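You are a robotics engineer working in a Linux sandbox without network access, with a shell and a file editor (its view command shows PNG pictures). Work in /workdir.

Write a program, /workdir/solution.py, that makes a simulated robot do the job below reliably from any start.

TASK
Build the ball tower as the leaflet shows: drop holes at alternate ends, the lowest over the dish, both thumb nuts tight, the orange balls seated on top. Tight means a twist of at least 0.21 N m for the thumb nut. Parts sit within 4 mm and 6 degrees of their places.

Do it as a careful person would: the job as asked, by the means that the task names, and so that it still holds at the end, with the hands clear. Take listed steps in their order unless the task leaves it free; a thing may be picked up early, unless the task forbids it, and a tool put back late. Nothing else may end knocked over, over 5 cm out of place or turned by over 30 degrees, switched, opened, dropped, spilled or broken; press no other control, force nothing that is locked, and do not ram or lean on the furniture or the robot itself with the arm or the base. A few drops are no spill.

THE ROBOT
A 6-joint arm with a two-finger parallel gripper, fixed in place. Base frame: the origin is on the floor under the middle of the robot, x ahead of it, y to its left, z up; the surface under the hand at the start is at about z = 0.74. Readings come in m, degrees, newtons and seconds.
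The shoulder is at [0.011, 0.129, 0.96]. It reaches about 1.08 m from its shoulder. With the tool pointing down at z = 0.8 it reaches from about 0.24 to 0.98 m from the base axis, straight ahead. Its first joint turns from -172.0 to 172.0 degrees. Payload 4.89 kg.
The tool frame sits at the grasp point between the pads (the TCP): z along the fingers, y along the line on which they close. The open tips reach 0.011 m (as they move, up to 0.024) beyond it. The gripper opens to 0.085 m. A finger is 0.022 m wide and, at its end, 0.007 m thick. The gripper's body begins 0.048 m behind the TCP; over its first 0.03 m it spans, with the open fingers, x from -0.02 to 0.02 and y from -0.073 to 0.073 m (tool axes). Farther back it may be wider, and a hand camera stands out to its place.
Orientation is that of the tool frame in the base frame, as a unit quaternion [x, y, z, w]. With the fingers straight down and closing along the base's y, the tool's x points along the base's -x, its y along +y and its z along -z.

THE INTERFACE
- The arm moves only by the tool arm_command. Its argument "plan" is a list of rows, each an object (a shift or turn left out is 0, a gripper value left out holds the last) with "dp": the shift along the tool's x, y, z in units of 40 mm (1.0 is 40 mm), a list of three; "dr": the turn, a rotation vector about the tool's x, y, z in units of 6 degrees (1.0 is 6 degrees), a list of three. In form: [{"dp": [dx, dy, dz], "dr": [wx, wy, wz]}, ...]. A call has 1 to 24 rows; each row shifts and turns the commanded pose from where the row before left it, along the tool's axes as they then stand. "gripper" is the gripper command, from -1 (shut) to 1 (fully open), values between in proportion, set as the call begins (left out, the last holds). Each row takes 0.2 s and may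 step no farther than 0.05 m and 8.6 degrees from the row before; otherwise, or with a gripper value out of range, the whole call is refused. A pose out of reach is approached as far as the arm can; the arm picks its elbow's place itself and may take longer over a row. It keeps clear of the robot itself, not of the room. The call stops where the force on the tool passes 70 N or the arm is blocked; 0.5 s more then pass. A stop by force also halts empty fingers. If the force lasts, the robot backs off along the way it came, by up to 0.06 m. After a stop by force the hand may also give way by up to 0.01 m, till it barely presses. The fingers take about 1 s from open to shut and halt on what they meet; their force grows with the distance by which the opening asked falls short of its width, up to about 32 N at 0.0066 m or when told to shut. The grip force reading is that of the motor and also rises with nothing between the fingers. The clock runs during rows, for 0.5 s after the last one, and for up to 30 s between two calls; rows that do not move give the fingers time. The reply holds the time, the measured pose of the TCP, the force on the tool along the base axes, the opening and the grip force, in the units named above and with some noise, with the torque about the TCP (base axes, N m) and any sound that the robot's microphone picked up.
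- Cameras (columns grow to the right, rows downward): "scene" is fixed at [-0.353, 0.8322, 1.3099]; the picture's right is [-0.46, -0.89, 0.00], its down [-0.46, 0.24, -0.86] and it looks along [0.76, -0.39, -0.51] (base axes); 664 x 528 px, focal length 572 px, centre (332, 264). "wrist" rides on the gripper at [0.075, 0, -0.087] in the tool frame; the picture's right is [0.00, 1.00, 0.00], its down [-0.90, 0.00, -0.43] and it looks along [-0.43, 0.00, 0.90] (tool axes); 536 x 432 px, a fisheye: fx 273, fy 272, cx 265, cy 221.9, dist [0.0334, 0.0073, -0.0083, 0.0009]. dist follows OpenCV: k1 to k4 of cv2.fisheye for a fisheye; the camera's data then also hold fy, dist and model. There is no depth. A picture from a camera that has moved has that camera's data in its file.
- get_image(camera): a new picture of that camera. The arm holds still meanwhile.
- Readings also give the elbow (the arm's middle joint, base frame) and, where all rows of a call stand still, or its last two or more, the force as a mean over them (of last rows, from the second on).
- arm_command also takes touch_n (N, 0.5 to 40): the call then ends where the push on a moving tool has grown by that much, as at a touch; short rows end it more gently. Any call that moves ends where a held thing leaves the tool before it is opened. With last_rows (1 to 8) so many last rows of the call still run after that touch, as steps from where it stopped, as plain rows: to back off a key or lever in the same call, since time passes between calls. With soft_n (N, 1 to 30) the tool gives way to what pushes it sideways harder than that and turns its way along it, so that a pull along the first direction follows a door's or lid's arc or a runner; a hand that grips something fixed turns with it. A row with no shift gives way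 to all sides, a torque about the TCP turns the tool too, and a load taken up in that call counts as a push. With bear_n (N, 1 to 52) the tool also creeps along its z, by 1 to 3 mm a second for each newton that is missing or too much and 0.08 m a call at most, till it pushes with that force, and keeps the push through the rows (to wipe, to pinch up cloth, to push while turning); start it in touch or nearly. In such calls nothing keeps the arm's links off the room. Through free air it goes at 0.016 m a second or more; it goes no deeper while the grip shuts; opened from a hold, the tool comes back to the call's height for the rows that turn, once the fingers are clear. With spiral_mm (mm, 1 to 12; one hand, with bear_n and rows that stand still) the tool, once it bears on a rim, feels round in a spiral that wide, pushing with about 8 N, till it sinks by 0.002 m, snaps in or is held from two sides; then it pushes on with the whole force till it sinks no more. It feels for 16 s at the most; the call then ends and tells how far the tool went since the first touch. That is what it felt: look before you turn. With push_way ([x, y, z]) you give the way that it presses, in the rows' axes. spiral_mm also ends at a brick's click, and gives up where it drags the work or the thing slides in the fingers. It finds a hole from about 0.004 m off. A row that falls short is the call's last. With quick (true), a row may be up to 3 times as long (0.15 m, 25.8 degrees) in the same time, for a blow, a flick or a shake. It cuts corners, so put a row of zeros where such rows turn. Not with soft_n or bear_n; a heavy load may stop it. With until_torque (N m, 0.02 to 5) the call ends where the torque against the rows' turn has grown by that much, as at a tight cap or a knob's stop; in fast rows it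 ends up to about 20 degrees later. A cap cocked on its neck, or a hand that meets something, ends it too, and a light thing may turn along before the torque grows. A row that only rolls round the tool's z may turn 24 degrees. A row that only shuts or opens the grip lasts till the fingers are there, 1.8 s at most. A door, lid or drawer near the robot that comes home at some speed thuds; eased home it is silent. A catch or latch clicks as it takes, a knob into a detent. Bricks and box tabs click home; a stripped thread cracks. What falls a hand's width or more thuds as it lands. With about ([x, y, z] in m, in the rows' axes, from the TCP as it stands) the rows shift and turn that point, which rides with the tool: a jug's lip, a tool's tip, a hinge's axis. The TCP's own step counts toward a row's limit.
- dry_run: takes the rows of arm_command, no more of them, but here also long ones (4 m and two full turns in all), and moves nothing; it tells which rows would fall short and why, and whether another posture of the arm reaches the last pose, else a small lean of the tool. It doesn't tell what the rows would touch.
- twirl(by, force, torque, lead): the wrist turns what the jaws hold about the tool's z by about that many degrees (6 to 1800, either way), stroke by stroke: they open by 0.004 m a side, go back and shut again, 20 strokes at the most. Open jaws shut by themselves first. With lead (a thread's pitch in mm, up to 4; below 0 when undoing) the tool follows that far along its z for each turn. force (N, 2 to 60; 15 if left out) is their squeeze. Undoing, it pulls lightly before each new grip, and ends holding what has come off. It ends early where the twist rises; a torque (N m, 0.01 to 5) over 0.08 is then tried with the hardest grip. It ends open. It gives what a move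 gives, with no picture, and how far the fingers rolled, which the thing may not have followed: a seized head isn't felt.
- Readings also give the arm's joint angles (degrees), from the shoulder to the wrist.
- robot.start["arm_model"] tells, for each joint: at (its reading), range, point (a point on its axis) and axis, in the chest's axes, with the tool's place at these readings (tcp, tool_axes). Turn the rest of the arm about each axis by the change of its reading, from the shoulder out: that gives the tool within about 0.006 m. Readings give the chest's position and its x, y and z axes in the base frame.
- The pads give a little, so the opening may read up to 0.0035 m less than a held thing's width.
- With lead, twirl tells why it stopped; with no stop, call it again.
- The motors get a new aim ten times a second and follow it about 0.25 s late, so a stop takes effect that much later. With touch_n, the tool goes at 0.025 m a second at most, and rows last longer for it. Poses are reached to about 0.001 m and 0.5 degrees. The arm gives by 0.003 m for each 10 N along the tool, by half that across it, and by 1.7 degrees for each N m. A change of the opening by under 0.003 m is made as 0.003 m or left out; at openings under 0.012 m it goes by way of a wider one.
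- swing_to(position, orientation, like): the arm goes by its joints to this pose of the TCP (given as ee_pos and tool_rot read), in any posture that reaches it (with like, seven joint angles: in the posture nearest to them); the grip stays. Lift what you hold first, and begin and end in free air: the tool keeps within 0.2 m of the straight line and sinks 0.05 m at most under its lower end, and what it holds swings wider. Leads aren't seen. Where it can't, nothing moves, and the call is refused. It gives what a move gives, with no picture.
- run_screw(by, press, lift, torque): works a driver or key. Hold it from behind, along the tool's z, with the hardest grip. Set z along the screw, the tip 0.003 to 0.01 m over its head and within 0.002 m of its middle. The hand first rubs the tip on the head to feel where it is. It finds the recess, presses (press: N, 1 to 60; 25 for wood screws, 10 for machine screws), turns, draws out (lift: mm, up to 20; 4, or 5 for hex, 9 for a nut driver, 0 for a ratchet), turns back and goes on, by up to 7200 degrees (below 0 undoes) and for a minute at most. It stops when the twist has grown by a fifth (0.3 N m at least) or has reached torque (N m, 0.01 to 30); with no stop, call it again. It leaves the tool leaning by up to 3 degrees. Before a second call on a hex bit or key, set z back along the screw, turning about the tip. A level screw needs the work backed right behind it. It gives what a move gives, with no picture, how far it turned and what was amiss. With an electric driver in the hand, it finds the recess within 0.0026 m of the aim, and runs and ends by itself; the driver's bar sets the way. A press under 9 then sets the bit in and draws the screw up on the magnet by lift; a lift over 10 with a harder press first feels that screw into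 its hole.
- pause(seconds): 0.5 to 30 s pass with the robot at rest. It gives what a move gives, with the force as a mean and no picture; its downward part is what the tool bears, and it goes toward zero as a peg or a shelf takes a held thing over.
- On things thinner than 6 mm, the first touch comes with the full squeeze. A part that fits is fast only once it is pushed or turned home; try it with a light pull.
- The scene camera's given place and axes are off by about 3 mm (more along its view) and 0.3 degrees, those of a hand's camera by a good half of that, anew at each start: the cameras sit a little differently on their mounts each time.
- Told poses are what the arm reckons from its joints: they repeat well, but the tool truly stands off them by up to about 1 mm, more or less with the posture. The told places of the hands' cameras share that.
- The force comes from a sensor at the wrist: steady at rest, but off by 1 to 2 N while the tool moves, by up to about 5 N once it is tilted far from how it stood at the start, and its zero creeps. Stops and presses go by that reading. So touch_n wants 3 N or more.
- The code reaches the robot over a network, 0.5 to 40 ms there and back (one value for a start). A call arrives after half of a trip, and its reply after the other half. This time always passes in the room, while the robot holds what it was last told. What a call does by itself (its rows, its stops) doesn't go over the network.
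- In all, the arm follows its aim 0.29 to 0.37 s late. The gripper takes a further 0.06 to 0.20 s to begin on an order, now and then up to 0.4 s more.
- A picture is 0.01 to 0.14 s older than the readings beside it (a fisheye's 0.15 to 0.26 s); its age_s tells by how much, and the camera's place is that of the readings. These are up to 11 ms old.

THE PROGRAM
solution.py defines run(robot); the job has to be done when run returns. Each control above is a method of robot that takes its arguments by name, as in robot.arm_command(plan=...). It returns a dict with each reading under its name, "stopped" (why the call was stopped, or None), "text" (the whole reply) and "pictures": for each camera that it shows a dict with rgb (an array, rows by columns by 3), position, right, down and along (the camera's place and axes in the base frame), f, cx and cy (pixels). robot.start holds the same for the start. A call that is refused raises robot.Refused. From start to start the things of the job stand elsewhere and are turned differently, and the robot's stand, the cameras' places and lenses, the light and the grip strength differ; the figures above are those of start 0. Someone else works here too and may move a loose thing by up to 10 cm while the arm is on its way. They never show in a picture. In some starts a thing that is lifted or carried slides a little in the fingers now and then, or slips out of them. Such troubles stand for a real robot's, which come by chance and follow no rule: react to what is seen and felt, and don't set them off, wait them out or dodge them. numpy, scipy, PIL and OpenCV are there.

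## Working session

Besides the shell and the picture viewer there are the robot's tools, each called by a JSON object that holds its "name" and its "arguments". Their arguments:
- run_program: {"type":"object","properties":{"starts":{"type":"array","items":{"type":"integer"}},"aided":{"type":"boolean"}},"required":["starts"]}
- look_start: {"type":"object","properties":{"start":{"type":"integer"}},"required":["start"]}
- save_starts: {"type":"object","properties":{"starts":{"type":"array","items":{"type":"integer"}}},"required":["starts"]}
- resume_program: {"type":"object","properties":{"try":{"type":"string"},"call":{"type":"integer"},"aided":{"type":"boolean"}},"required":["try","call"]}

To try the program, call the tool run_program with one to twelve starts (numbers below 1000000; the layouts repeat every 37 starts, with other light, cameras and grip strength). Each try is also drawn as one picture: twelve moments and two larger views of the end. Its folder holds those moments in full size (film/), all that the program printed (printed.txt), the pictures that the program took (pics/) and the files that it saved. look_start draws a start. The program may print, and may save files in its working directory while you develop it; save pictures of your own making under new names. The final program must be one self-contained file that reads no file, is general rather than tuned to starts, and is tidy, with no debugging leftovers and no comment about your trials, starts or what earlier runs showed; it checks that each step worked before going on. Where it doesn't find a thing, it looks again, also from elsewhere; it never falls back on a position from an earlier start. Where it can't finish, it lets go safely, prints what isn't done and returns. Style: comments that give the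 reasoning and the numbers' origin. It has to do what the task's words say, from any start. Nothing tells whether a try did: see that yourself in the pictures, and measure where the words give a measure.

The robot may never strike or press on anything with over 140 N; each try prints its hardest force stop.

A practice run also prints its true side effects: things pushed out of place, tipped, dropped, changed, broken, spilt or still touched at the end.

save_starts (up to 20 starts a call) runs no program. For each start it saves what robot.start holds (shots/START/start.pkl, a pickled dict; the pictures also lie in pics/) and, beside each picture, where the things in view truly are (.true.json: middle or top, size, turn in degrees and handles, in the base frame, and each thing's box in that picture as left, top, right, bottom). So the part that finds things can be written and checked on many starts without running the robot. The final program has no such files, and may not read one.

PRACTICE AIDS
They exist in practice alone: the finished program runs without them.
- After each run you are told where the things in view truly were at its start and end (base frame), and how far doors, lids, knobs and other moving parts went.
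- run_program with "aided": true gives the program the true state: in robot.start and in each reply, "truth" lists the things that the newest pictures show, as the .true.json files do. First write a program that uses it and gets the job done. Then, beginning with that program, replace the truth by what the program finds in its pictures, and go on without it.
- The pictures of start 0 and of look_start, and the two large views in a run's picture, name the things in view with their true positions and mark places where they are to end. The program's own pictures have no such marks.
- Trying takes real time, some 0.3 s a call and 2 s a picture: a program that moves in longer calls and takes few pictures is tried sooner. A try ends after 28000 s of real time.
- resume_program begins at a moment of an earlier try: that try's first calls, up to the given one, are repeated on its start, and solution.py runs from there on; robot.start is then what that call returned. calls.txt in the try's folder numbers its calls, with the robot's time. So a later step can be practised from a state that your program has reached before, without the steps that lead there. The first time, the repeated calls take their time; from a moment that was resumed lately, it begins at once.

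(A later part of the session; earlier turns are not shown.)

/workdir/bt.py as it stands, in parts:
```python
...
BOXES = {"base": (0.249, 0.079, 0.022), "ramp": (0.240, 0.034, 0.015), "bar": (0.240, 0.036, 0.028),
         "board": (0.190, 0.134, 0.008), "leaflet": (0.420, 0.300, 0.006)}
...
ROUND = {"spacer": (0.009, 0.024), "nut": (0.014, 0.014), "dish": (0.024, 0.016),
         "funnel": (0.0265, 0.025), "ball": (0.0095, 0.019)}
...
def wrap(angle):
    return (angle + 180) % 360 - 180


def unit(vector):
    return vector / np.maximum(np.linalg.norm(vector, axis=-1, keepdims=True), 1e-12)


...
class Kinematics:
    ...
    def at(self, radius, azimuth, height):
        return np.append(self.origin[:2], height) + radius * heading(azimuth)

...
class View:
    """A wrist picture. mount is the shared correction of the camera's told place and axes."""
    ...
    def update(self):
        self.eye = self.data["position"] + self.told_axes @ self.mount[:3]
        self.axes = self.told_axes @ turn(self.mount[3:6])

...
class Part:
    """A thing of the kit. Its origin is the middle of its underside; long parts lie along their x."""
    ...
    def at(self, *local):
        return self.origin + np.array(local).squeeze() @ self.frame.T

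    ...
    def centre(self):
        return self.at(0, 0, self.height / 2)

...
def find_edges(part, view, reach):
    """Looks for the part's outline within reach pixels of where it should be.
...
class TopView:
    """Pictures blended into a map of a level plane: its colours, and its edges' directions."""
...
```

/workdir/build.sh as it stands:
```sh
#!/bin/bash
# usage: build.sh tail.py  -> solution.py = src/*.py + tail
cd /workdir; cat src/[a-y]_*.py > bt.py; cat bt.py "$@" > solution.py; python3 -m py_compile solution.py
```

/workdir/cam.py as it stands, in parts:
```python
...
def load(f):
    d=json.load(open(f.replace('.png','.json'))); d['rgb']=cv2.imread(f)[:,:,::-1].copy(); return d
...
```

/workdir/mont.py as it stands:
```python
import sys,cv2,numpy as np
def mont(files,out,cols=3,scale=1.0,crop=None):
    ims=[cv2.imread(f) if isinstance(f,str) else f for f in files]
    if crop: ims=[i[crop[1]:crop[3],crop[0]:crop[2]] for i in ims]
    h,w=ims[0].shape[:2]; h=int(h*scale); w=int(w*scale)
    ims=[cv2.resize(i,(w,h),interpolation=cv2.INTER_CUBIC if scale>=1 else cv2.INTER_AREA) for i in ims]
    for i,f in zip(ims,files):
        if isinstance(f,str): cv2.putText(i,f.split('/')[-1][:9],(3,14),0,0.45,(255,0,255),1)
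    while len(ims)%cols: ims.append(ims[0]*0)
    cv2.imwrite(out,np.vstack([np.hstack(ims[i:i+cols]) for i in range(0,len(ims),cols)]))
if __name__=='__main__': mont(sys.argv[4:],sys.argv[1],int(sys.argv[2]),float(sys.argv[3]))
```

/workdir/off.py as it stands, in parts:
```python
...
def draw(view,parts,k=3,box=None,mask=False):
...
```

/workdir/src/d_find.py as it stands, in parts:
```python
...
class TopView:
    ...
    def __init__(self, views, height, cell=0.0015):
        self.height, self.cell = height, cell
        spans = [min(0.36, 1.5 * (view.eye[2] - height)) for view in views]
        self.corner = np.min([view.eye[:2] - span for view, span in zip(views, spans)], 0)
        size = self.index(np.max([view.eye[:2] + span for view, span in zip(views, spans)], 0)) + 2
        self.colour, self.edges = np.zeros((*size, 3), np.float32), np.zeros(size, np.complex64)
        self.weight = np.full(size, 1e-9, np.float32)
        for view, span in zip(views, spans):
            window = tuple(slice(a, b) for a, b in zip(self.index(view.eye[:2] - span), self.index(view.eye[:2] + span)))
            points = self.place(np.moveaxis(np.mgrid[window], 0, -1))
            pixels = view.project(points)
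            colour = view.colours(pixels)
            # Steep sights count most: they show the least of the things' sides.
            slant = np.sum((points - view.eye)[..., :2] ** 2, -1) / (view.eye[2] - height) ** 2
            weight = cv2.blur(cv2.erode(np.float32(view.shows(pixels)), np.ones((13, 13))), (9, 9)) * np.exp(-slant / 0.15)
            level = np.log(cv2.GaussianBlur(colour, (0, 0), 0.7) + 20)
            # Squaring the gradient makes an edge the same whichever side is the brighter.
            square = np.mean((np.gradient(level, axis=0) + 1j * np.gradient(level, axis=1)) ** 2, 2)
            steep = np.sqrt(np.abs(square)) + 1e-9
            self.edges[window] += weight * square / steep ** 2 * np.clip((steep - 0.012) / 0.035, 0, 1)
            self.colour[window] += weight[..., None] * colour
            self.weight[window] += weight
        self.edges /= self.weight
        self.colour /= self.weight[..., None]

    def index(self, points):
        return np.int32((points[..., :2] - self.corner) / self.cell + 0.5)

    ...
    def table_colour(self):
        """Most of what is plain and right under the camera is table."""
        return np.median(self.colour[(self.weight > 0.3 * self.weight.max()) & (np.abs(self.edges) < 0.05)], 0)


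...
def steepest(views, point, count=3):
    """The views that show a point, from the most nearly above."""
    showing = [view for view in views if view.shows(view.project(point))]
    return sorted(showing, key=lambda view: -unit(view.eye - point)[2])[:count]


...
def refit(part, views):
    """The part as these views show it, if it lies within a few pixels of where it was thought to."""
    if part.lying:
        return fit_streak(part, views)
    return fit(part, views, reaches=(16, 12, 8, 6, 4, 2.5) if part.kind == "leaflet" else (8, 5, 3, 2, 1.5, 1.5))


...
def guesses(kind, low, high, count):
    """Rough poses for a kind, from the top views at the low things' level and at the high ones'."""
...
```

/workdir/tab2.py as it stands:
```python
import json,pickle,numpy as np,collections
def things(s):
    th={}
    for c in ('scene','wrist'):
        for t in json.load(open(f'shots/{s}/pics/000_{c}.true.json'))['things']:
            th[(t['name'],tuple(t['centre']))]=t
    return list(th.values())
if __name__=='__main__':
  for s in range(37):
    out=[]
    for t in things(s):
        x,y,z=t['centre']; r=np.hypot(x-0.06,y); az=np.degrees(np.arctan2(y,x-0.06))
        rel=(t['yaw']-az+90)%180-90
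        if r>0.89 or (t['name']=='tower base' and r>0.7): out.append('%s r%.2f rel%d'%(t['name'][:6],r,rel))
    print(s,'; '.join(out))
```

{"name": "run_program", "arguments": {"starts": [40,41,43,44,47,48,52,57,58,59,60,61], "aided": true}}

```text
start 40: the program ran to its end; ended at 59 s after 35 calls; force stops 0; side effects: none; picture: runs/012_start40/film.png
truly, at the start (base frame, m): tower base middle [0.604, 0.381, 0.851], turned 137.0 degrees; catch dish middle [0.412, 0.738, 0.748], turned 133.0 degrees; metal spacer middle [0.448, 0.333, 0.752], turned 20.0 degrees; metal spacer middle [0.394, 0.527, 0.76], turned 42.0 degrees; red tower ramp middle [0.632, 0.07, 0.747], turned 171.0 degrees; metal spacer middle [0.378, 0.698, 0.752], turned -35.0 degrees; metal spacer middle [0.47, 0.38, 0.752], turned 136.0 degrees; yellow tower ramp middle [0.903, 0.243, 0.747], turned 147.0 degrees; metal spacer middle [0.669, 0.512, 0.752], turned -24.0 degrees; metal spacer middle [0.253, 0.413, 0.752], turned -17.0 degrees; green tower ramp middle [0.78, 0.124, 0.747], turned 127.0 degrees; metal spacer middle [0.503, 0.249, 0.752], turned -157.0 degrees; metal spacer middle [0.456, 0.684, 0.752], turned -89.0 degrees; blue tower ramp middle [0.967, 0.411, 0.747], turned 167.0 degrees; top bar middle [0.792, 0.501, 0.754], turned -143.0 degrees; orange ball middle [0.312, 0.578, 0.755], turned 135.0 degrees
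truly, at the end (base frame, m): tower base middle [0.604, 0.381, 0.851], turned 137.0 degrees; catch dish middle [0.412, 0.738, 0.748], turned 133.0 degrees; metal spacer middle [0.448, 0.333, 0.752], turned 20.0 degrees; metal spacer middle [0.394, 0.527, 0.76], turned 42.0 degrees; red tower ramp middle [0.632, 0.07, 0.747], turned 171.0 degrees; metal spacer middle [0.378, 0.698, 0.752], turned -35.0 degrees; metal spacer middle [0.47, 0.38, 0.752], turned 136.0 degrees; yellow tower ramp middle [0.903, 0.243, 0.747], turned 147.0 degrees; metal spacer middle [0.669, 0.512, 0.752], turned -24.0 degrees; metal spacer middle [0.253, 0.413, 0.752], turned -17.0 degrees; green tower ramp middle [0.78, 0.124, 0.747], turned 127.0 degrees; metal spacer middle [0.503, 0.249, 0.752], turned -157.0 degrees; metal spacer middle [0.456, 0.684, 0.752], turned -89.0 degrees; blue tower ramp middle [0.967, 0.411, 0.747], turned 167.0 degrees; top bar middle [0.792, 0.501, 0.754], turned -143.0 degrees; orange ball middle [0.312, 0.578, 0.755], turned 135.0 degrees
17 21 0.72

start 41: the program ran to its end; ended at 58 s after 36 calls; force stops 0; side effects: none; picture: runs/012_start41/film.png
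truly, at the start (base frame, m): tower base middle [0.577, 0.508, 0.851], turned -45.0 degrees; catch dish middle [0.428, 0.89, 0.748], turned -134.0 degrees; metal spacer middle [0.467, 0.487, 0.752], turned 156.0 degrees; metal spacer middle [0.253, 0.803, 0.752], turned -121.0 degrees; red tower ramp middle [0.805, 0.282, 0.747], turned -51.0 degrees; metal spacer middle [0.75, 0.594, 0.752], turned 33.0 degrees; metal spacer middle [0.272, 0.6, 0.752], turned 81.0 degrees; yellow tower ramp middle [0.867, 0.417, 0.747], turned -45.0 degrees; metal spacer middle [0.518, 0.663, 0.752], turned 2.0 degrees; metal spacer middle [0.399, 0.648, 0.76], turned -135.0 degrees; green tower ramp middle [0.605, 0.232, 0.747], turned 120.0 degrees; metal spacer middle [0.602, 0.76, 0.752], turned -88.0 degrees; metal spacer middle [0.199, 0.824, 0.752], turned 55.0 degrees; blue tower ramp middle [0.834, 0.345, 0.747], turned 134.0 degrees; top bar middle [0.964, 0.501, 0.754], turned -72.0 degrees; orange ball middle [0.381, 0.854, 0.749], turned -83.0 degrees
truly, at the end (base frame, m): tower base middle [0.577, 0.508, 0.851], turned -45.0 degrees; catch dish middle [0.428, 0.89, 0.748], turned -134.0 degrees; metal spacer middle [0.467, 0.487, 0.752], turned 156.0 degrees; metal spacer middle [0.253, 0.803, 0.752], turned -121.0 degrees; red tower ramp middle [0.805, 0.282, 0.747], turned -51.0 degrees; metal spacer middle [0.75, 0.594, 0.752], turned 33.0 degrees; metal spacer middle [0.272, 0.6, 0.752], turned 81.0 degrees; yellow tower ramp middle [0.867, 0.417, 0.747], turned -45.0 degrees; metal spacer middle [0.518, 0.663, 0.752], turned 2.0 degrees; metal spacer middle [0.399, 0.648, 0.76], turned -135.0 degrees; green tower ramp middle [0.605, 0.232, 0.747],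 turned 120.0 degrees; metal spacer middle [0.602, 0.76, 0.752], turned -88.0 degrees; metal spacer middle [0.199, 0.824, 0.752], turned 55.0 degrees; blue tower ramp middle [0.834, 0.345, 0.747], turned 134.0 degrees; top bar middle [0.964, 0.501, 0.754], turned -72.0 degrees; orange ball middle [0.381, 0.854, 0.749], turned -83.0 degrees
17 21 0.69

start 43: the program ran to its end; ended at 55 s after 36 calls; force stops 0; side effects: none; picture: runs/012_start43/film.png
truly, at the start (base frame, m): tower base middle [0.561, 0.392, 0.851], turned -44.0 degrees; catch dish middle [0.343, 0.78, 0.748], turned 0.0 degrees; metal spacer middle [0.31, 0.692, 0.76], turned 120.0 degrees; metal spacer middle [0.228, 0.658, 0.752], turned -13.0 degrees; red tower ramp middle [0.913, 0.431, 0.747], turned -51.0 degrees; metal spacer middle [0.489, 0.298, 0.752], turned 3.0 degrees; metal spacer middle [0.672, 0.492, 0.752], turned 142.0 degrees; yellow tower ramp middle [0.837, 0.317, 0.747], turned -50.0 degrees; metal spacer middle [0.389, 0.739, 0.752], turned 105.0 degrees; metal spacer middle [0.24, 0.719, 0.752], turned 29.0 degrees; green tower ramp middle [0.522, 0.174, 0.747], turned -135.0 degrees; metal spacer middle [0.403, 0.441, 0.752], turned -119.0 degrees; metal spacer middle [0.615, 0.452, 0.752], turned -77.0 degrees; blue tower ramp middle [0.775, 0.198, 0.747], turned 127.0 degrees; top bar middle [0.851, 0.397, 0.754], turned 137.0 degrees; orange ball middle [0.167, 0.587, 0.749], turned -106.0 degrees
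truly, at the end (base frame, m): tower base middle [0.561, 0.392, 0.851], turned -44.0 degrees; catch dish middle [0.343, 0.78, 0.748], turned 0.0 degrees; metal spacer middle [0.31, 0.692, 0.76], turned 120.0 degrees; metal spacer middle [0.228, 0.658, 0.752], turned -13.0 degrees; red tower ramp middle [0.913, 0.431, 0.747], turned -51.0 degrees; metal spacer middle [0.489, 0.298, 0.752], turned 3.0 degrees; metal spacer middle [0.672, 0.492, 0.752], turned 142.0 degrees; yellow tower ramp middle [0.837, 0.317, 0.747], turned -50.0 degrees; metal spacer middle [0.389, 0.739, 0.752], turned 105.0 degrees; metal spacer middle [0.24, 0.719, 0.752], turned 29.0 degrees; green tower ramp middle [0.522, 0.174, 0.747], turned -135.0 degrees; metal spacer middle [0.403, 0.441, 0.752], turned -119.0 degrees; metal spacer middle [0.615, 0.452, 0.752], turned -77.0 degrees; blue tower ramp middle [0.775, 0.198, 0.747], turned 127.0 degrees; top bar middle [0.851, 0.397, 0.754], turned 137.0 degrees; orange ball middle [0.167, 0.587, 0.749], turned -106.0 degrees
17 21 0.62

start 44: the program ran to its end; ended at 51 s after 33 calls; force stops 0; side effects: none; picture: runs/012_start44/film.png
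truly, at the start (base frame, m): tower base middle [0.378, 0.404, 0.851], turned -136.0 degrees; catch dish middle [0.408, 0.757, 0.748], turned 158.0 degrees; metal spacer middle [0.598, 0.462, 0.752], turned -104.0 degrees; metal spacer middle [0.381, 0.672, 0.76], turned -63.0 degrees; red tower ramp middle [0.748, 0.193, 0.747], turned -44.0 degrees; metal spacer middle [0.497, 0.407, 0.752], turned -7.0 degrees; metal spacer middle [0.27, 0.569, 0.748], turned 139.0 degrees; yellow tower ramp middle [0.818, 0.327, 0.747], turned 132.0 degrees; metal spacer middle [0.554, 0.54, 0.752], turned -139.0 degrees; metal spacer middle [0.164, 0.537, 0.752], turned -141.0 degrees; green tower ramp middle [0.601, 0.243, 0.747], turned -44.0 degrees; metal spacer middle [0.184, 0.727, 0.752], turned 129.0 degrees; metal spacer middle [0.634, 0.393, 0.752], turned 84.0 degrees; blue tower ramp middle [0.765, 0.277, 0.747], turned 131.0 degrees; top bar middle [0.859, 0.452, 0.754], turned -40.0 degrees; orange ball middle [0.255, 0.454, 0.749], turned -176.0 degrees
truly, at the end (base frame, m): tower base middle [0.378, 0.404, 0.851], turned -136.0 degrees; catch dish middle [0.408, 0.757, 0.748], turned 158.0 degrees; metal spacer middle [0.598, 0.462, 0.752], turned -104.0 degrees; metal spacer middle [0.381, 0.672, 0.76], turned -63.0 degrees; red tower ramp middle [0.748, 0.193, 0.747], turned -44.0 degrees; metal spacer middle [0.497, 0.407, 0.752], turned -7.0 degrees; metal spacer middle [0.27, 0.569, 0.748], turned 139.0 degrees; yellow tower ramp middle [0.818, 0.327, 0.747], turned 132.0 degrees; metal spacer middle [0.554, 0.54, 0.752], turned -139.0 degrees; metal spacer middle [0.164, 0.537, 0.752], turned -141.0 degrees; green tower ramp middle [0.601, 0.243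, 0.747], turned -44.0 degrees; metal spacer middle [0.184, 0.727, 0.752], turned 129.0 degrees; metal spacer middle [0.634, 0.393, 0.752], turned 84.0 degrees; blue tower ramp middle [0.765, 0.277, 0.747], turned 131.0 degrees; top bar middle [0.859, 0.452, 0.754], turned -40.0 degrees; orange ball middle [0.255, 0.454, 0.749], turned -176.0 degrees
16 22 0.74

start 47: the program ran to its end; ended at 60 s after 36 calls; force stops 0; side effects: none; picture: runs/012_start47/film.png
truly, at the start (base frame, m): tower base middle [0.54, 0.406, 0.851], turned -45.0 degrees; catch dish middle [0.38, 0.798, 0.748], turned 21.0 degrees; metal spacer middle [0.277, 0.375, 0.752], turned 129.0 degrees; metal spacer middle [0.273, 0.641, 0.76], turned 1.0 degrees; red tower ramp middle [0.772, 0.173, 0.747], turned -43.0 degrees; metal spacer middle [0.192, 0.493, 0.752], turned 14.0 degrees; metal spacer middle [0.42, 0.362, 0.752], turned -56.0 degrees; yellow tower ramp middle [0.836, 0.231, 0.747], turned -50.0 degrees; metal spacer middle [0.452, 0.685, 0.752], turned 61.0 degrees; metal spacer middle [0.455, 0.537, 0.752], turned -105.0 degrees; green tower ramp middle [0.613, 0.018, 0.747], turned -65.0 degrees; metal spacer middle [0.391, 0.517, 0.76], turned -78.0 degrees; metal spacer middle [0.477, 0.657, 0.752], turned 131.0 degrees; blue tower ramp middle [0.649, 0.489, 0.747], turned -19.0 degrees; top bar middle [0.937, 0.378, 0.754], turned -73.0 degrees; orange ball middle [0.247, 0.716, 0.749], turned -146.0 degrees
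truly, at the end (base frame, m): tower base middle [0.54, 0.406, 0.851], turned -45.0 degrees; catch dish middle [0.38, 0.798, 0.748], turned 21.0 degrees; metal spacer middle [0.277, 0.375, 0.752], turned 129.0 degrees; metal spacer middle [0.273, 0.641, 0.76], turned 1.0 degrees; red tower ramp middle [0.772, 0.173, 0.747], turned -43.0 degrees; metal spacer middle [0.192, 0.493, 0.752], turned 14.0 degrees; metal spacer middle [0.42, 0.362, 0.752], turned -56.0 degrees; yellow tower ramp middle [0.836, 0.231, 0.747], turned -50.0 degrees; metal spacer middle [0.452, 0.685, 0.752], turned 61.0 degrees; metal spacer middle [0.455, 0.537, 0.752], turned -105.0 degrees; green tower ramp middle [0.613, 0.018, 0.747], turned -65.0 degrees; metal spacer middle [0.391, 0.517, 0.76], turned -78.0 degrees; metal spacer middle [0.477, 0.657, 0.752], turned 131.0 degrees; blue tower ramp middle [0.649, 0.489, 0.747], turned -19.0 degrees; top bar middle [0.937, 0.378, 0.754], turned -73.0 degrees; orange ball middle [0.247, 0.716, 0.749], turned -146.0 degrees
17 18 0.51

start 48: the program ran to its end; ended at 55 s after 35 calls; force stops 0; side effects: none; picture: runs/012_start48/film.png
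truly, at the start (base frame, m): tower base middle [0.491, 0.412, 0.851], turned 8.0 degrees; catch dish middle [0.398, 0.857, 0.748], turned -140.0 degrees; metal spacer middle [0.357, 0.801, 0.752], turned 116.0 degrees; metal spacer middle [0.531, 0.619, 0.752], turned 60.0 degrees; red tower ramp middle [0.725, 0.249, 0.747], turned -69.0 degrees; metal spacer middle [0.246, 0.505, 0.752], turned 150.0 degrees; metal spacer middle [0.459, 0.647, 0.748], turned -63.0 degrees; yellow tower ramp middle [0.87, 0.627, 0.747], turned -58.0 degrees; metal spacer middle [0.38, 0.769, 0.752], turned -23.0 degrees; metal spacer middle [0.655, 0.505, 0.752], turned -97.0 degrees; green tower ramp middle [0.801, 0.429, 0.747], turned 140.0 degrees; metal spacer middle [0.623, 0.552, 0.752], turned -174.0 degrees; metal spacer middle [0.576, 0.697, 0.752], turned -103.0 degrees; blue tower ramp middle [0.772, 0.364, 0.747], turned 138.0 degrees; top bar middle [0.825, 0.524, 0.754], turned -34.0 degrees; orange ball middle [0.193, 0.571, 0.749], turned 70.0 degrees
truly, at the end (base frame, m): tower base middle [0.491, 0.412, 0.851], turned 8.0 degrees; catch dish middle [0.398, 0.857, 0.748], turned -140.0 degrees; metal spacer middle [0.357, 0.801, 0.752], turned 116.0 degrees; metal spacer middle [0.531, 0.619, 0.752], turned 60.0 degrees; red tower ramp middle [0.725, 0.249, 0.747], turned -69.0 degrees; metal spacer middle [0.246, 0.505, 0.752], turned 150.0 degrees; metal spacer middle [0.459, 0.647, 0.748], turned -63.0 degrees; yellow tower ramp middle [0.87, 0.627, 0.747], turned -58.0 degrees; metal spacer middle [0.38, 0.769, 0.752], turned -23.0 degrees; metal spacer middle [0.655, 0.505, 0.752], turned -97.0 degrees; green tower ramp middle [0.801, 0.429, 0.747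], turned 140.0 degrees; metal spacer middle [0.623, 0.552, 0.752], turned -174.0 degrees; metal spacer middle [0.576, 0.697, 0.752], turned -103.0 degrees; blue tower ramp middle [0.772, 0.364, 0.747], turned 138.0 degrees; top bar middle [0.825, 0.524, 0.754], turned -34.0 degrees; orange ball middle [0.193, 0.571, 0.749], turned 70.0 degrees
17 21 0.62

start 52: the program ran to its end; ended at 57 s after 36 calls; force stops 0; side effects: none; picture: runs/012_start52/film.png
truly, at the start (base frame, m): tower base middle [0.607, 0.287, 0.851], turned 33.0 degrees; catch dish middle [0.445, 0.74, 0.748], turned 140.0 degrees; metal spacer middle [0.336, 0.643, 0.76], turned 100.0 degrees; metal spacer middle [0.514, 0.514, 0.752], turned -98.0 degrees; red tower ramp middle [0.696, 0.202, 0.747], turned -136.0 degrees; metal spacer middle [0.612, 0.423, 0.752], turned 16.0 degrees; metal spacer middle [0.394, 0.374, 0.752], turned -78.0 degrees; yellow tower ramp middle [0.922, 0.333, 0.747], turned -50.0 degrees; metal spacer middle [0.453, 0.397, 0.752], turned 133.0 degrees; metal spacer middle [0.544, 0.727, 0.752], turned 112.0 degrees; green tower ramp middle [0.693, 0.085, 0.747], turned 36.0 degrees; metal spacer middle [0.477, 0.449, 0.752], turned -158.0 degrees; metal spacer middle [0.571, 0.439, 0.752], turned -14.0 degrees; blue tower ramp middle [0.885, 0.264, 0.747], turned 142.0 degrees; top bar middle [0.924, 0.48, 0.754], turned 125.0 degrees; orange ball middle [0.258, 0.665, 0.749], turned 116.0 degrees
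truly, at the end (base frame, m): tower base middle [0.607, 0.287, 0.851], turned 33.0 degrees; catch dish middle [0.445, 0.74, 0.748], turned 140.0 degrees; metal spacer middle [0.336, 0.643, 0.76], turned 100.0 degrees; metal spacer middle [0.514, 0.514, 0.752], turned -98.0 degrees; red tower ramp middle [0.696, 0.202, 0.747], turned -136.0 degrees; metal spacer middle [0.612, 0.423, 0.752], turned 16.0 degrees; metal spacer middle [0.394, 0.374, 0.752], turned -78.0 degrees; yellow tower ramp middle [0.922, 0.333, 0.747], turned -50.0 degrees; metal spacer middle [0.453, 0.397, 0.752], turned 133.0 degrees; metal spacer middle [0.544, 0.727, 0.752], turned 112.0 degrees; green tower ramp middle [0.693, 0.085, 0.747], turned 36.0 degrees; metal spacer middle [0.477, 0.449, 0.752], turned -158.0 degrees; metal spacer middle [0.571, 0.439, 0.752], turned -14.0 degrees; blue tower ramp middle [0.885, 0.264, 0.747], turned 142.0 degrees; top bar middle [0.924, 0.48, 0.754], turned 125.0 degrees; orange ball middle [0.258, 0.665, 0.749], turned 116.0 degrees
17 21 0.71

start 57: the program ran to its end; ended at 56 s after 35 calls; force stops 0; side effects: none; picture: runs/012_start57/film.png
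truly, at the start (base frame, m): tower base middle [0.531, 0.406, 0.851], turned 81.0 degrees; catch dish middle [0.399, 0.843, 0.748], turned 81.0 degrees; metal spacer middle [0.452, 0.575, 0.76], turned 146.0 degrees; metal spacer middle [0.465, 0.824, 0.752], turned -13.0 degrees; red tower ramp middle [0.805, 0.237, 0.747], turned -41.0 degrees; metal spacer middle [0.62, 0.656, 0.752], turned -25.0 degrees; metal spacer middle [0.33, 0.772, 0.752], turned -98.0 degrees; yellow tower ramp middle [0.881, 0.358, 0.747], turned -47.0 degrees; metal spacer middle [0.291, 0.493, 0.752], turned 144.0 degrees; metal spacer middle [0.385, 0.449, 0.752], turned -56.0 degrees; green tower ramp middle [0.657, 0.189, 0.747], turned -18.0 degrees; metal spacer middle [0.236, 0.682, 0.752], turned 107.0 degrees; metal spacer middle [0.41, 0.666, 0.76], turned 21.0 degrees; blue tower ramp middle [0.812, 0.317, 0.747], turned 133.0 degrees; top bar middle [1.039, 0.387, 0.754], turned 179.0 degrees; orange ball middle [0.314, 0.562, 0.749], turned 44.0 degrees
truly, at the end (base frame, m): tower base middle [0.531, 0.406, 0.851], turned 81.0 degrees; catch dish middle [0.399, 0.843, 0.748], turned 81.0 degrees; metal spacer middle [0.452, 0.575, 0.76], turned 146.0 degrees; metal spacer middle [0.465, 0.824, 0.752], turned -13.0 degrees; red tower ramp middle [0.805, 0.237, 0.747], turned -41.0 degrees; metal spacer middle [0.62, 0.656, 0.752], turned -25.0 degrees; metal spacer middle [0.33, 0.772, 0.752], turned -98.0 degrees; yellow tower ramp middle [0.881, 0.358, 0.747], turned -47.0 degrees; metal spacer middle [0.291, 0.493, 0.752], turned 144.0 degrees; metal spacer middle [0.385, 0.449, 0.752], turned -56.0 degrees; green tower ramp middle [0.657, 0.189, 0.747],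 turned -18.0 degrees; metal spacer middle [0.236, 0.682, 0.752], turned 107.0 degrees; metal spacer middle [0.41, 0.666, 0.76], turned 21.0 degrees; blue tower ramp middle [0.812, 0.317, 0.747], turned 133.0 degrees; top bar middle [1.039, 0.387, 0.754], turned 179.0 degrees; orange ball middle [0.314, 0.562, 0.749], turned 44.0 degrees
17 21 0.63

start 58: the program ran to its end; ended at 58 s after 36 calls; force stops 0; side effects: none; picture: runs/012_start58/film.png
truly, at the start (base frame, m): tower base middle [0.576, 0.441, 0.851], turned -45.0 degrees; catch dish middle [0.454, 0.784, 0.748], turned 21.0 degrees; metal spacer middle [0.202, 0.536, 0.752], turned 168.0 degrees; metal spacer middle [0.742, 0.524, 0.752], turned -126.0 degrees; red tower ramp middle [0.791, 0.254, 0.747], turned -44.0 degrees; metal spacer middle [0.358, 0.391, 0.752], turned -175.0 degrees; metal spacer middle [0.438, 0.468, 0.752], turned 120.0 degrees; yellow tower ramp middle [0.878, 0.381, 0.747], turned -48.0 degrees; metal spacer middle [0.311, 0.432, 0.752], turned 54.0 degrees; metal spacer middle [0.542, 0.367, 0.752], turned 117.0 degrees; green tower ramp middle [0.67, 0.157, 0.747], turned 165.0 degrees; metal spacer middle [0.658, 0.484, 0.752], turned -137.0 degrees; metal spacer middle [0.483, 0.329, 0.752], turned -148.0 degrees; blue tower ramp middle [0.77, 0.37, 0.747], turned -41.0 degrees; top bar middle [1.013, 0.454, 0.754], turned -31.0 degrees; orange ball middle [0.259, 0.585, 0.749], turned -178.0 degrees
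truly, at the end (base frame, m): tower base middle [0.576, 0.441, 0.851], turned -45.0 degrees; catch dish middle [0.454, 0.784, 0.748], turned 21.0 degrees; metal spacer middle [0.202, 0.536, 0.752], turned 168.0 degrees; metal spacer middle [0.742, 0.524, 0.752], turned -126.0 degrees; red tower ramp middle [0.791, 0.254, 0.747], turned -44.0 degrees; metal spacer middle [0.358, 0.391, 0.752], turned -175.0 degrees; metal spacer middle [0.438, 0.468, 0.752], turned 120.0 degrees; yellow tower ramp middle [0.878, 0.381, 0.747], turned -48.0 degrees; metal spacer middle [0.311, 0.432, 0.752], turned 54.0 degrees; metal spacer middle [0.542, 0.367, 0.752], turned 117.0 degrees; green tower ramp middle [0.67, 0.157, 0.747], turned 165.0 degrees; metal spacer middle [0.658, 0.484, 0.752], turned -137.0 degrees; metal spacer middle [0.483, 0.329, 0.752], turned -148.0 degrees; blue tower ramp middle [0.77, 0.37, 0.747], turned -41.0 degrees; top bar middle [1.013, 0.454, 0.754], turned -31.0 degrees; orange ball middle [0.259, 0.585, 0.749], turned -178.0 degrees
17 21 0.56

start 59: the program ran to its end; ended at 57 s after 35 calls; force stops 0; side effects: none; picture: runs/012_start59/film.png
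truly, at the start (base frame, m): tower base middle [0.543, 0.441, 0.851], turned 57.0 degrees; catch dish middle [0.316, 0.82, 0.748], turned -128.0 degrees; metal spacer middle [0.274, 0.76, 0.752], turned 95.0 degrees; metal spacer middle [0.426, 0.7, 0.76], turned -173.0 degrees; red tower ramp middle [0.726, 0.295, 0.747], turned -39.0 degrees; metal spacer middle [0.401, 0.615, 0.76], turned -10.0 degrees; metal spacer middle [0.374, 0.861, 0.752], turned -47.0 degrees; yellow tower ramp middle [0.88, 0.563, 0.747], turned 155.0 degrees; metal spacer middle [0.607, 0.672, 0.752], turned -7.0 degrees; metal spacer middle [0.371, 0.468, 0.752], turned 24.0 degrees; metal spacer middle [0.29, 0.428, 0.752], turned 8.0 degrees; metal spacer middle [0.543, 0.678, 0.752], turned -14.0 degrees; blue tower ramp middle [0.828, 0.304, 0.747], turned 139.0 degrees; top bar middle [0.804, 0.497, 0.754], turned -43.0 degrees; orange ball middle [0.181, 0.548, 0.749], turned -81.0 degrees; orange ball middle [0.336, 0.413, 0.749], turned 117.0 degrees
truly, at the end (base frame, m): tower base middle [0.543, 0.441, 0.851], turned 57.0 degrees; catch dish middle [0.316, 0.82, 0.748], turned -128.0 degrees; metal spacer middle [0.274, 0.76, 0.752], turned 95.0 degrees; metal spacer middle [0.426, 0.7, 0.76], turned -173.0 degrees; red tower ramp middle [0.726, 0.295, 0.747], turned -39.0 degrees; metal spacer middle [0.401, 0.615, 0.76], turned -10.0 degrees; metal spacer middle [0.374, 0.861, 0.752], turned -47.0 degrees; yellow tower ramp middle [0.88, 0.563, 0.747], turned 155.0 degrees; metal spacer middle [0.607, 0.672, 0.752], turned -7.0 degrees; metal spacer middle [0.371, 0.468, 0.752], turned 24.0 degrees; green tower ramp middle [0.629, 0.116, 0.747], turned 132.0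 degrees; metal spacer middle [0.29, 0.428, 0.752], turned 8.0 degrees; metal spacer middle [0.543, 0.678, 0.752], turned -14.0 degrees; blue tower ramp middle [0.828, 0.304, 0.747], turned 139.0 degrees; top bar middle [0.804, 0.497, 0.754], turned -43.0 degrees; orange ball middle [0.181, 0.548, 0.749], turned -81.0 degrees
17 21 0.63

start 60: the program ran to its end; ended at 59 s after 35 calls; force stops 0; side effects: none; picture: runs/012_start60/film.png
truly, at the start (base frame, m): tower base middle [0.645, 0.453, 0.851], turned -47.0 degrees; catch dish middle [0.521, 0.835, 0.748], turned -52.0 degrees; metal spacer middle [0.636, 0.595, 0.752], turned 23.0 degrees; metal spacer middle [0.418, 0.508, 0.752], turned -128.0 degrees; red tower ramp middle [0.878, 0.295, 0.747], turned -57.0 degrees; metal spacer middle [0.403, 0.78, 0.752], turned 169.0 degrees; metal spacer middle [0.662, 0.314, 0.752], turned 114.0 degrees; yellow tower ramp middle [0.928, 0.387, 0.747], turned -46.0 degrees; metal spacer middle [0.311, 0.671, 0.752], turned 89.0 degrees; metal spacer middle [0.383, 0.544, 0.752], turned 26.0 degrees; green tower ramp middle [0.832, 0.196, 0.747], turned 137.0 degrees; metal spacer middle [0.754, 0.541, 0.752], turned 110.0 degrees; metal spacer middle [0.555, 0.33, 0.752], turned 146.0 degrees; blue tower ramp middle [0.772, 0.117, 0.747], turned -50.0 degrees; top bar middle [0.938, 0.515, 0.754], turned 142.0 degrees; orange ball middle [0.41, 0.64, 0.755], turned 136.0 degrees
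truly, at the end (base frame, m): tower base middle [0.645, 0.453, 0.851], turned -47.0 degrees; catch dish middle [0.521, 0.835, 0.748], turned -52.0 degrees; metal spacer middle [0.636, 0.595, 0.752], turned 23.0 degrees; metal spacer middle [0.418, 0.508, 0.752], turned -128.0 degrees; red tower ramp middle [0.878, 0.295, 0.747], turned -57.0 degrees; metal spacer middle [0.403, 0.78, 0.752], turned 169.0 degrees; metal spacer middle [0.662, 0.314, 0.752], turned 114.0 degrees; yellow tower ramp middle [0.928, 0.387, 0.747], turned -46.0 degrees; metal spacer middle [0.311, 0.671, 0.752], turned 89.0 degrees; metal spacer middle [0.383, 0.544, 0.752], turned 26.0 degrees; green tower ramp middle [0.832, 0.196, 0.747], turned 137.0 degrees; metal spacer middle [0.754, 0.541, 0.752], turned 110.0 degrees; metal spacer middle [0.555, 0.33, 0.752], turned 146.0 degrees; blue tower ramp middle [0.772, 0.117, 0.747], turned -50.0 degrees; top bar middle [0.938, 0.515, 0.754], turned 142.0 degrees; orange ball middle [0.41, 0.64, 0.755], turned 136.0 degrees
17 21 0.66

start 61: the program ran to its end; ended at 50 s after 33 calls; force stops 0; side effects: none; picture: runs/012_start61/film.png
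truly, at the start (base frame, m): tower base middle [0.282, -0.492, 0.851], turned 106.0 degrees; catch dish middle [0.679, -0.768, 0.748], turned 64.0 degrees; metal spacer middle [0.513, -0.519, 0.752], turned 61.0 degrees; metal spacer middle [0.351, -0.771, 0.752], turned 18.0 degrees; red tower ramp middle [0.061, -0.946, 0.747], turned 161.0 degrees; metal spacer middle [0.44, -0.584, 0.752], turned 76.0 degrees; metal spacer middle [0.393, -0.703, 0.752], turned -79.0 degrees; yellow tower ramp middle [0.061, -0.757, 0.747], turned -180.0 degrees; metal spacer middle [0.616, -0.727, 0.752], turned 143.0 degrees; metal spacer middle [0.762, -0.554, 0.752], turned -119.0 degrees; green tower ramp middle [-0.032, -0.422, 0.747], turned 144.0 degrees; metal spacer middle [0.534, -0.576, 0.76], turned 66.0 degrees; metal spacer middle [0.456, -0.531, 0.752], turned -174.0 degrees; blue tower ramp middle [0.061, -0.637, 0.747], turned -19.0 degrees; top bar middle [0.036, -0.822, 0.754], turned 177.0 degrees; orange ball middle [0.737, -0.5, 0.749], turned -118.0 degrees
truly, at the end (base frame, m): tower base middle [0.282, -0.492, 0.851], turned 106.0 degrees; catch dish middle [0.679, -0.768, 0.748], turned 64.0 degrees; metal spacer middle [0.513, -0.519, 0.752], turned 61.0 degrees; metal spacer middle [0.351, -0.771, 0.752], turned 18.0 degrees; red tower ramp middle [0.061, -0.946, 0.747], turned 161.0 degrees; metal spacer middle [0.44, -0.584, 0.752], turned 76.0 degrees; metal spacer middle [0.393, -0.703, 0.752], turned -79.0 degrees; yellow tower ramp middle [0.061, -0.757, 0.747], turned -180.0 degrees; metal spacer middle [0.616, -0.727, 0.752], turned 143.0 degrees; metal spacer middle [0.762, -0.554, 0.752], turned -119.0 degrees; green tower ramp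 middle [-0.032, -0.422, 0.747], turned 144.0 degrees; metal spacer middle [0.534, -0.576, 0.76], turned 66.0 degrees; metal spacer middle [0.456, -0.531, 0.752], turned -174.0 degrees; blue tower ramp middle [0.061, -0.637, 0.747], turned -19.0 degrees; top bar middle [0.036, -0.822, 0.754], turned 177.0 degrees; orange ball middle [0.737, -0.5, 0.749], turned -118.0 degrees
16 21 0.71
```

```bash
cd /workdir; cat >> off.py <<'E'
def surveys():
    out={}
    for f in sorted(glob.glob('/workdir/runs/01[12]_start*/log.pkl')): out[int(f.split('start')[1].split('/')[0])]=f
    return out
def rawviews(f):
    log,_=pickle.load(open(f,'rb')); mount=np.zeros(6); V=[]
    for tag,pic,p,F,gap in log:
        v=View(pic,p,F,gap,mount); v.tag=tag; V.append(v)
    return V,mount
def report(s,F):
    T=things(s%37)
    def ok(p):
        t=min(T,key=lambda t:np.hypot(*(p.centre-t['centre'])[:2])); d=np.hypot(*(p.centre-t['centre'])[:2])
        if d>.005: return '?' if p.kind not in('board','leaflet','funnel','nut') else ''
        if p.kind in BOXES and abs(wrap(p.yaw-t['yaw']))>3 or p.kind=='ramp' and p.name not in t['name'] or p.kind in ROUND and abs(p.centre[2]-t['centre'][2])>.002: return '!'
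        return ''
    return ' '.join('%s%s%s%d'%(p.name[:3],'L'*int(p.lying),ok(p),100*p.match) for p in F)
def found(f):
    mount,L=pickle.load(open(f.replace('log.pkl','found.pkl'),'rb')); F=[]
    for k,o,fr,n,m in L: F.append(Part(k,o,fr,n)); F[-1].match=m
    return mount,F
E
python3 - <<'E'
import sys; sys.path.insert(0,'/workdir')
from off import *
for s,f in surveys().items():
    m,F=found(f); print(s,report(s,F).replace(' spa',' s'),m[:3]*1000)
E
```

```text
38 bas91 lea91 boa92 yel93 blu91 red90 gre67 fun66 dis82 nut87 nut87 bal?70 bal69 s91 s90 s87 s86 s86 s71 s68 s67 [2.91 1.62 1.36]
39 bas89 lea93 boa94 red93 yel93 blu90 gre86 bar94 fun74 dis81 nut90 nut88 bal?89 bal67 s88 s87 s87 s86 s84 s75 s72 s70 [ 1.38 -1.15 -1.83]
40 bas88 lea76 boa91 yel93 red88 blu86 gre85 bar85 fun72 dis84 nut84 nut82 bal86 bal?86 s91 s88 s87 s84 s83 s82 s81 s80 [ 0.02  1.53 -1.78]
41 bas90 lea89 boa93 red91 yel90 blu88 gre88 bar90 fun83 dis85 nut89 nut88 bal?90 bal89 s90 s89 s88 s88 s87 s86 s85 s68 [ 2.48  0.52 -3.19]
43 bas91 lea91 boa91 yel89 blu83 gre81 red79 bar81 fun74 dis73 nut87 nut85 bal?73 bal62 s83 s82 s81 s81 s80 s78 s78 s77 [ 2.03  0.99 -3.46]
44 bas91 lea91 lea77 boa89 red91 blu89 gre88 yel86 bar82 fun73 dis82 nut85 nut82 bal87 bal?86 s80 s78 s78 s76 s75 s74 s74 sL100 [-0.12 -0.36  1.81]
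47 bas80 lea71 blu93 red89 yel84 gre78 bar88 fun78 dis50 nut86 nut72 bal?78 bal70 s76 s67 s61 s60 s52 s!50 [ 0.99  1.41 -3.99]
48 bas90 lea90 boa93 red83 yel82 blu82 gre79 bar76 fun65 dis77 nut85 nut84 bal77 bal?61 s81 s76 s76 s75 s74 s74 s71 sL68 [ 1.18  2.05 -2.66]
52 bas88 lea86 boa91 red90 yel89 blu86 gre74 bar76 fun74 dis83 nut86 nut82 bal?81 bal74 s87 s82 s81 s81 s80 s80 s74 s70 [ 0.04 -0.78 -0.78]
57 bas91 lea93 boa91 red91 blu89 yel87 gre82 bar87 fun72 dis68 nut85 nut80 bal?81 bal62 s85 s82 s80 s78 s78 s69 s68 s64 [ 0.66  1.65 -0.88]
58 bas91 lea93 boa93 yel92 red92 blu91 gre55 bar92 fun75 dis80 nut89 nut88 bal?75 bal73 s89 s88 s88 s87 s87 s84 s79 s74 [ 0.85  1.83 -3.42]
59 bas88 lea91 boa87 blu90 yel90 red89 gre84 bar89 fun63 dis79 nut85 nut84 bal?88 bal71 s88 s88 s85 s83 s79 s78 s75 s71 [ 0.95  1.76 -1.35]
60 bas91 lea93 boa94 blu92 yel91 red90 gre83 bar83 fun69 dis81 nut88 nut88 bal?88 bal88 s89 s88 s85 s85 s84 s82 s70 s65 [-0.35  2.09 -4.52]
61 bas91 lea92 boa93 yel93 red92 blu90 gre80 bar93 fun70 dis82 nut87 nut86 bal?89 bal74 s92 s91 s90 s90 s89 s89 s88 s71 [ 1.87  1.04 -1.49]
```

```bash
cd /workdir; python3 - <<'E'
import sys; sys.path.insert(0,'/workdir')
from off import *
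S=surveys(); ims=[]
for s in (47,38,58):
    V,mount=rawviews(S[s]); m,F=found(S[s]); mount[:]=m; [v.update() for v in V]
    for v in V:
        e=[find_edges(p,v,2.5) for p in F if p.kind!='leaflet' and not p.lying and unit(v.eye-p.centre)[2]>.7]
        if not e: print('-',end=' '); continue
        o=np.concatenate([x[3][x[4]>.8] for x in e]); print('%.2f'%np.median(np.abs(o)) if len(o) else '-',end=' ')
    print([round(v.data['age_s'],2) for v in V][:5])
    t=TopView(V,.75,.002); ims.append(cv2.copyMakeBorder(np.uint8(t.colour)[:,:,::-1],0,900,0,900,0)[:700,:700])
mont(ims,'v/m.png',3,.85)
E
cat runs/012_start47/calls.txt | cut -c1-150 | head -12
```

```text
0.36 0.49 0.35 0.40 0.53 0.50 1.04 0.42 0.40 0.29 0.21 0.21 0.18 0.26 0.29 0.26 0.31 [0.2, 0.2, 0.21, 0.22, 0.2]
0.35 0.32 0.34 0.34 0.40 0.42 0.26 0.23 0.26 0.21 0.18 0.24 0.22 0.20 0.20 0.18 0.21 [0.18, 0.18, 0.18, 0.17, 0.18]
0.32 0.24 0.23 0.27 0.25 0.32 0.32 0.21 0.19 0.18 0.17 0.17 0.16 0.19 0.25 0.18 0.19 [0.17, 0.16, 0.16, 0.15, 0.18]
1 0.9 s arm_command
2 5.3 s arm_command
3 5.3 s get_image
4 7.8 s arm_command
5 7.8 s get_image
6 10.4 s arm_command
7 10.4 s get_image
8 13.0 s arm_command
9 13.0 s get_image
10 15.5 s arm_command
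11 15.6 s get_image
12 18.1 s arm_command
```

View /workdir/v/m.png

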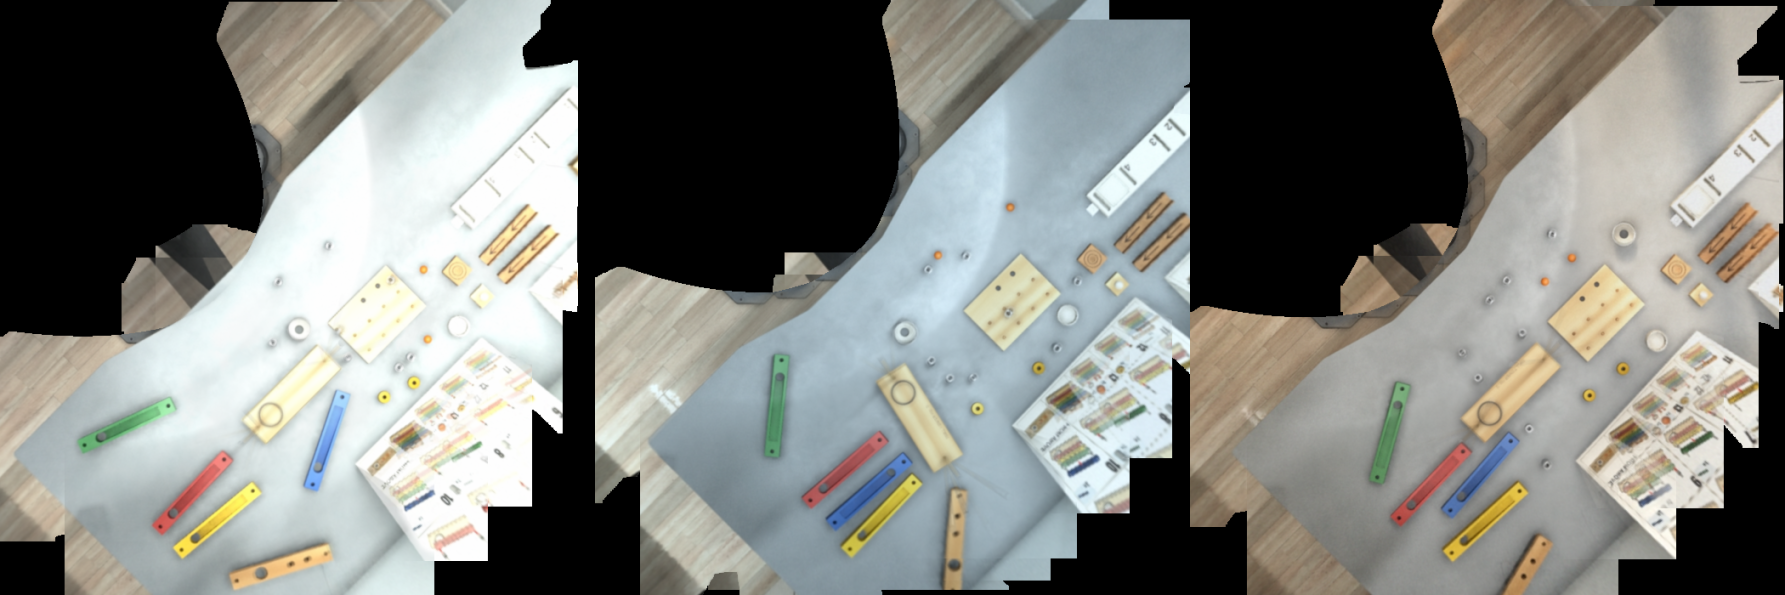

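```bash
cd /workdir; python3 - <<'E'
s=open('src/d_find.py').read()
s=s.replace('''        spans = [min(0.36, 1.5 * (view.eye[2] - height)) for view in views]
        self.corner = np.min([view.eye[:2] - span for view, span in zip(views, spans)], 0)
        size = self.index(np.max([view.eye[:2] + span for view, span in zip(views, spans)], 0)) + 2
''','''        # Each picture serves for a square about the place that it is aimed at.
        aims = np.array([view.eye + (view.eye[2] - height) * view.axes[:, 2] * [0.7, 0.7, 0] for view in views])
        spans = np.array([[min(0.36, 1.5 * (view.eye[2] - height))] for view in views])
        self.corner = np.min(aims - spans, 0)[:2]
        size = self.index(np.max(aims + spans, 0)) + 2
''')
s=s.replace('''        for view, span in zip(views, spans):
            window = tuple(slice(a, b) for a, b in zip(self.index(view.eye[:2] - span), self.index(view.eye[:2] + span)))
''','''        for view, first, last in zip(views, self.index(aims - spans), self.index(aims + spans)):
            window = np.s_[first[0]:last[0], first[1]:last[1]]
''')
open('src/d_find.py','w').write(s)
E
./build.sh; python3 - <<'E'
import sys; sys.path.insert(0,'/workdir')
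from off import *
S=surveys()
V,mount=rawviews(S[47]); m,F=found(S[47]); mount[:]=m; [v.update() for v in V]
low=TopView(V,.752); white=low.table_colour(); print(white)
for g in guesses('board',low,low,1):
    W=steepest(V,g[0].centre); f=refit(g[0],W); print(g[0].origin,f.match)
c=np.array([.33,.58,.75]); W=steepest(V,c,2)
mont([draw(W[0],[],2,(c,640,520)),draw(W[1],[],2,(c,640,520))],'v/m.png',2)
E
```

```text
[242.   249.27 247.15]
[-0.07  1.05  0.74] 0.39112222098465127
[-0.11  1.08  0.74] 0.35215674018814797
[0.06 0.91 0.74] 0.2972597524943766
[0.36 0.61 0.74] 0.40359553259403913
[0.78 0.21 0.74] 0.3683480986205932
[-0.01  1.17  0.74] 0.5099163676667895
[0.03 0.94 0.74] 0.28147650809023383
```

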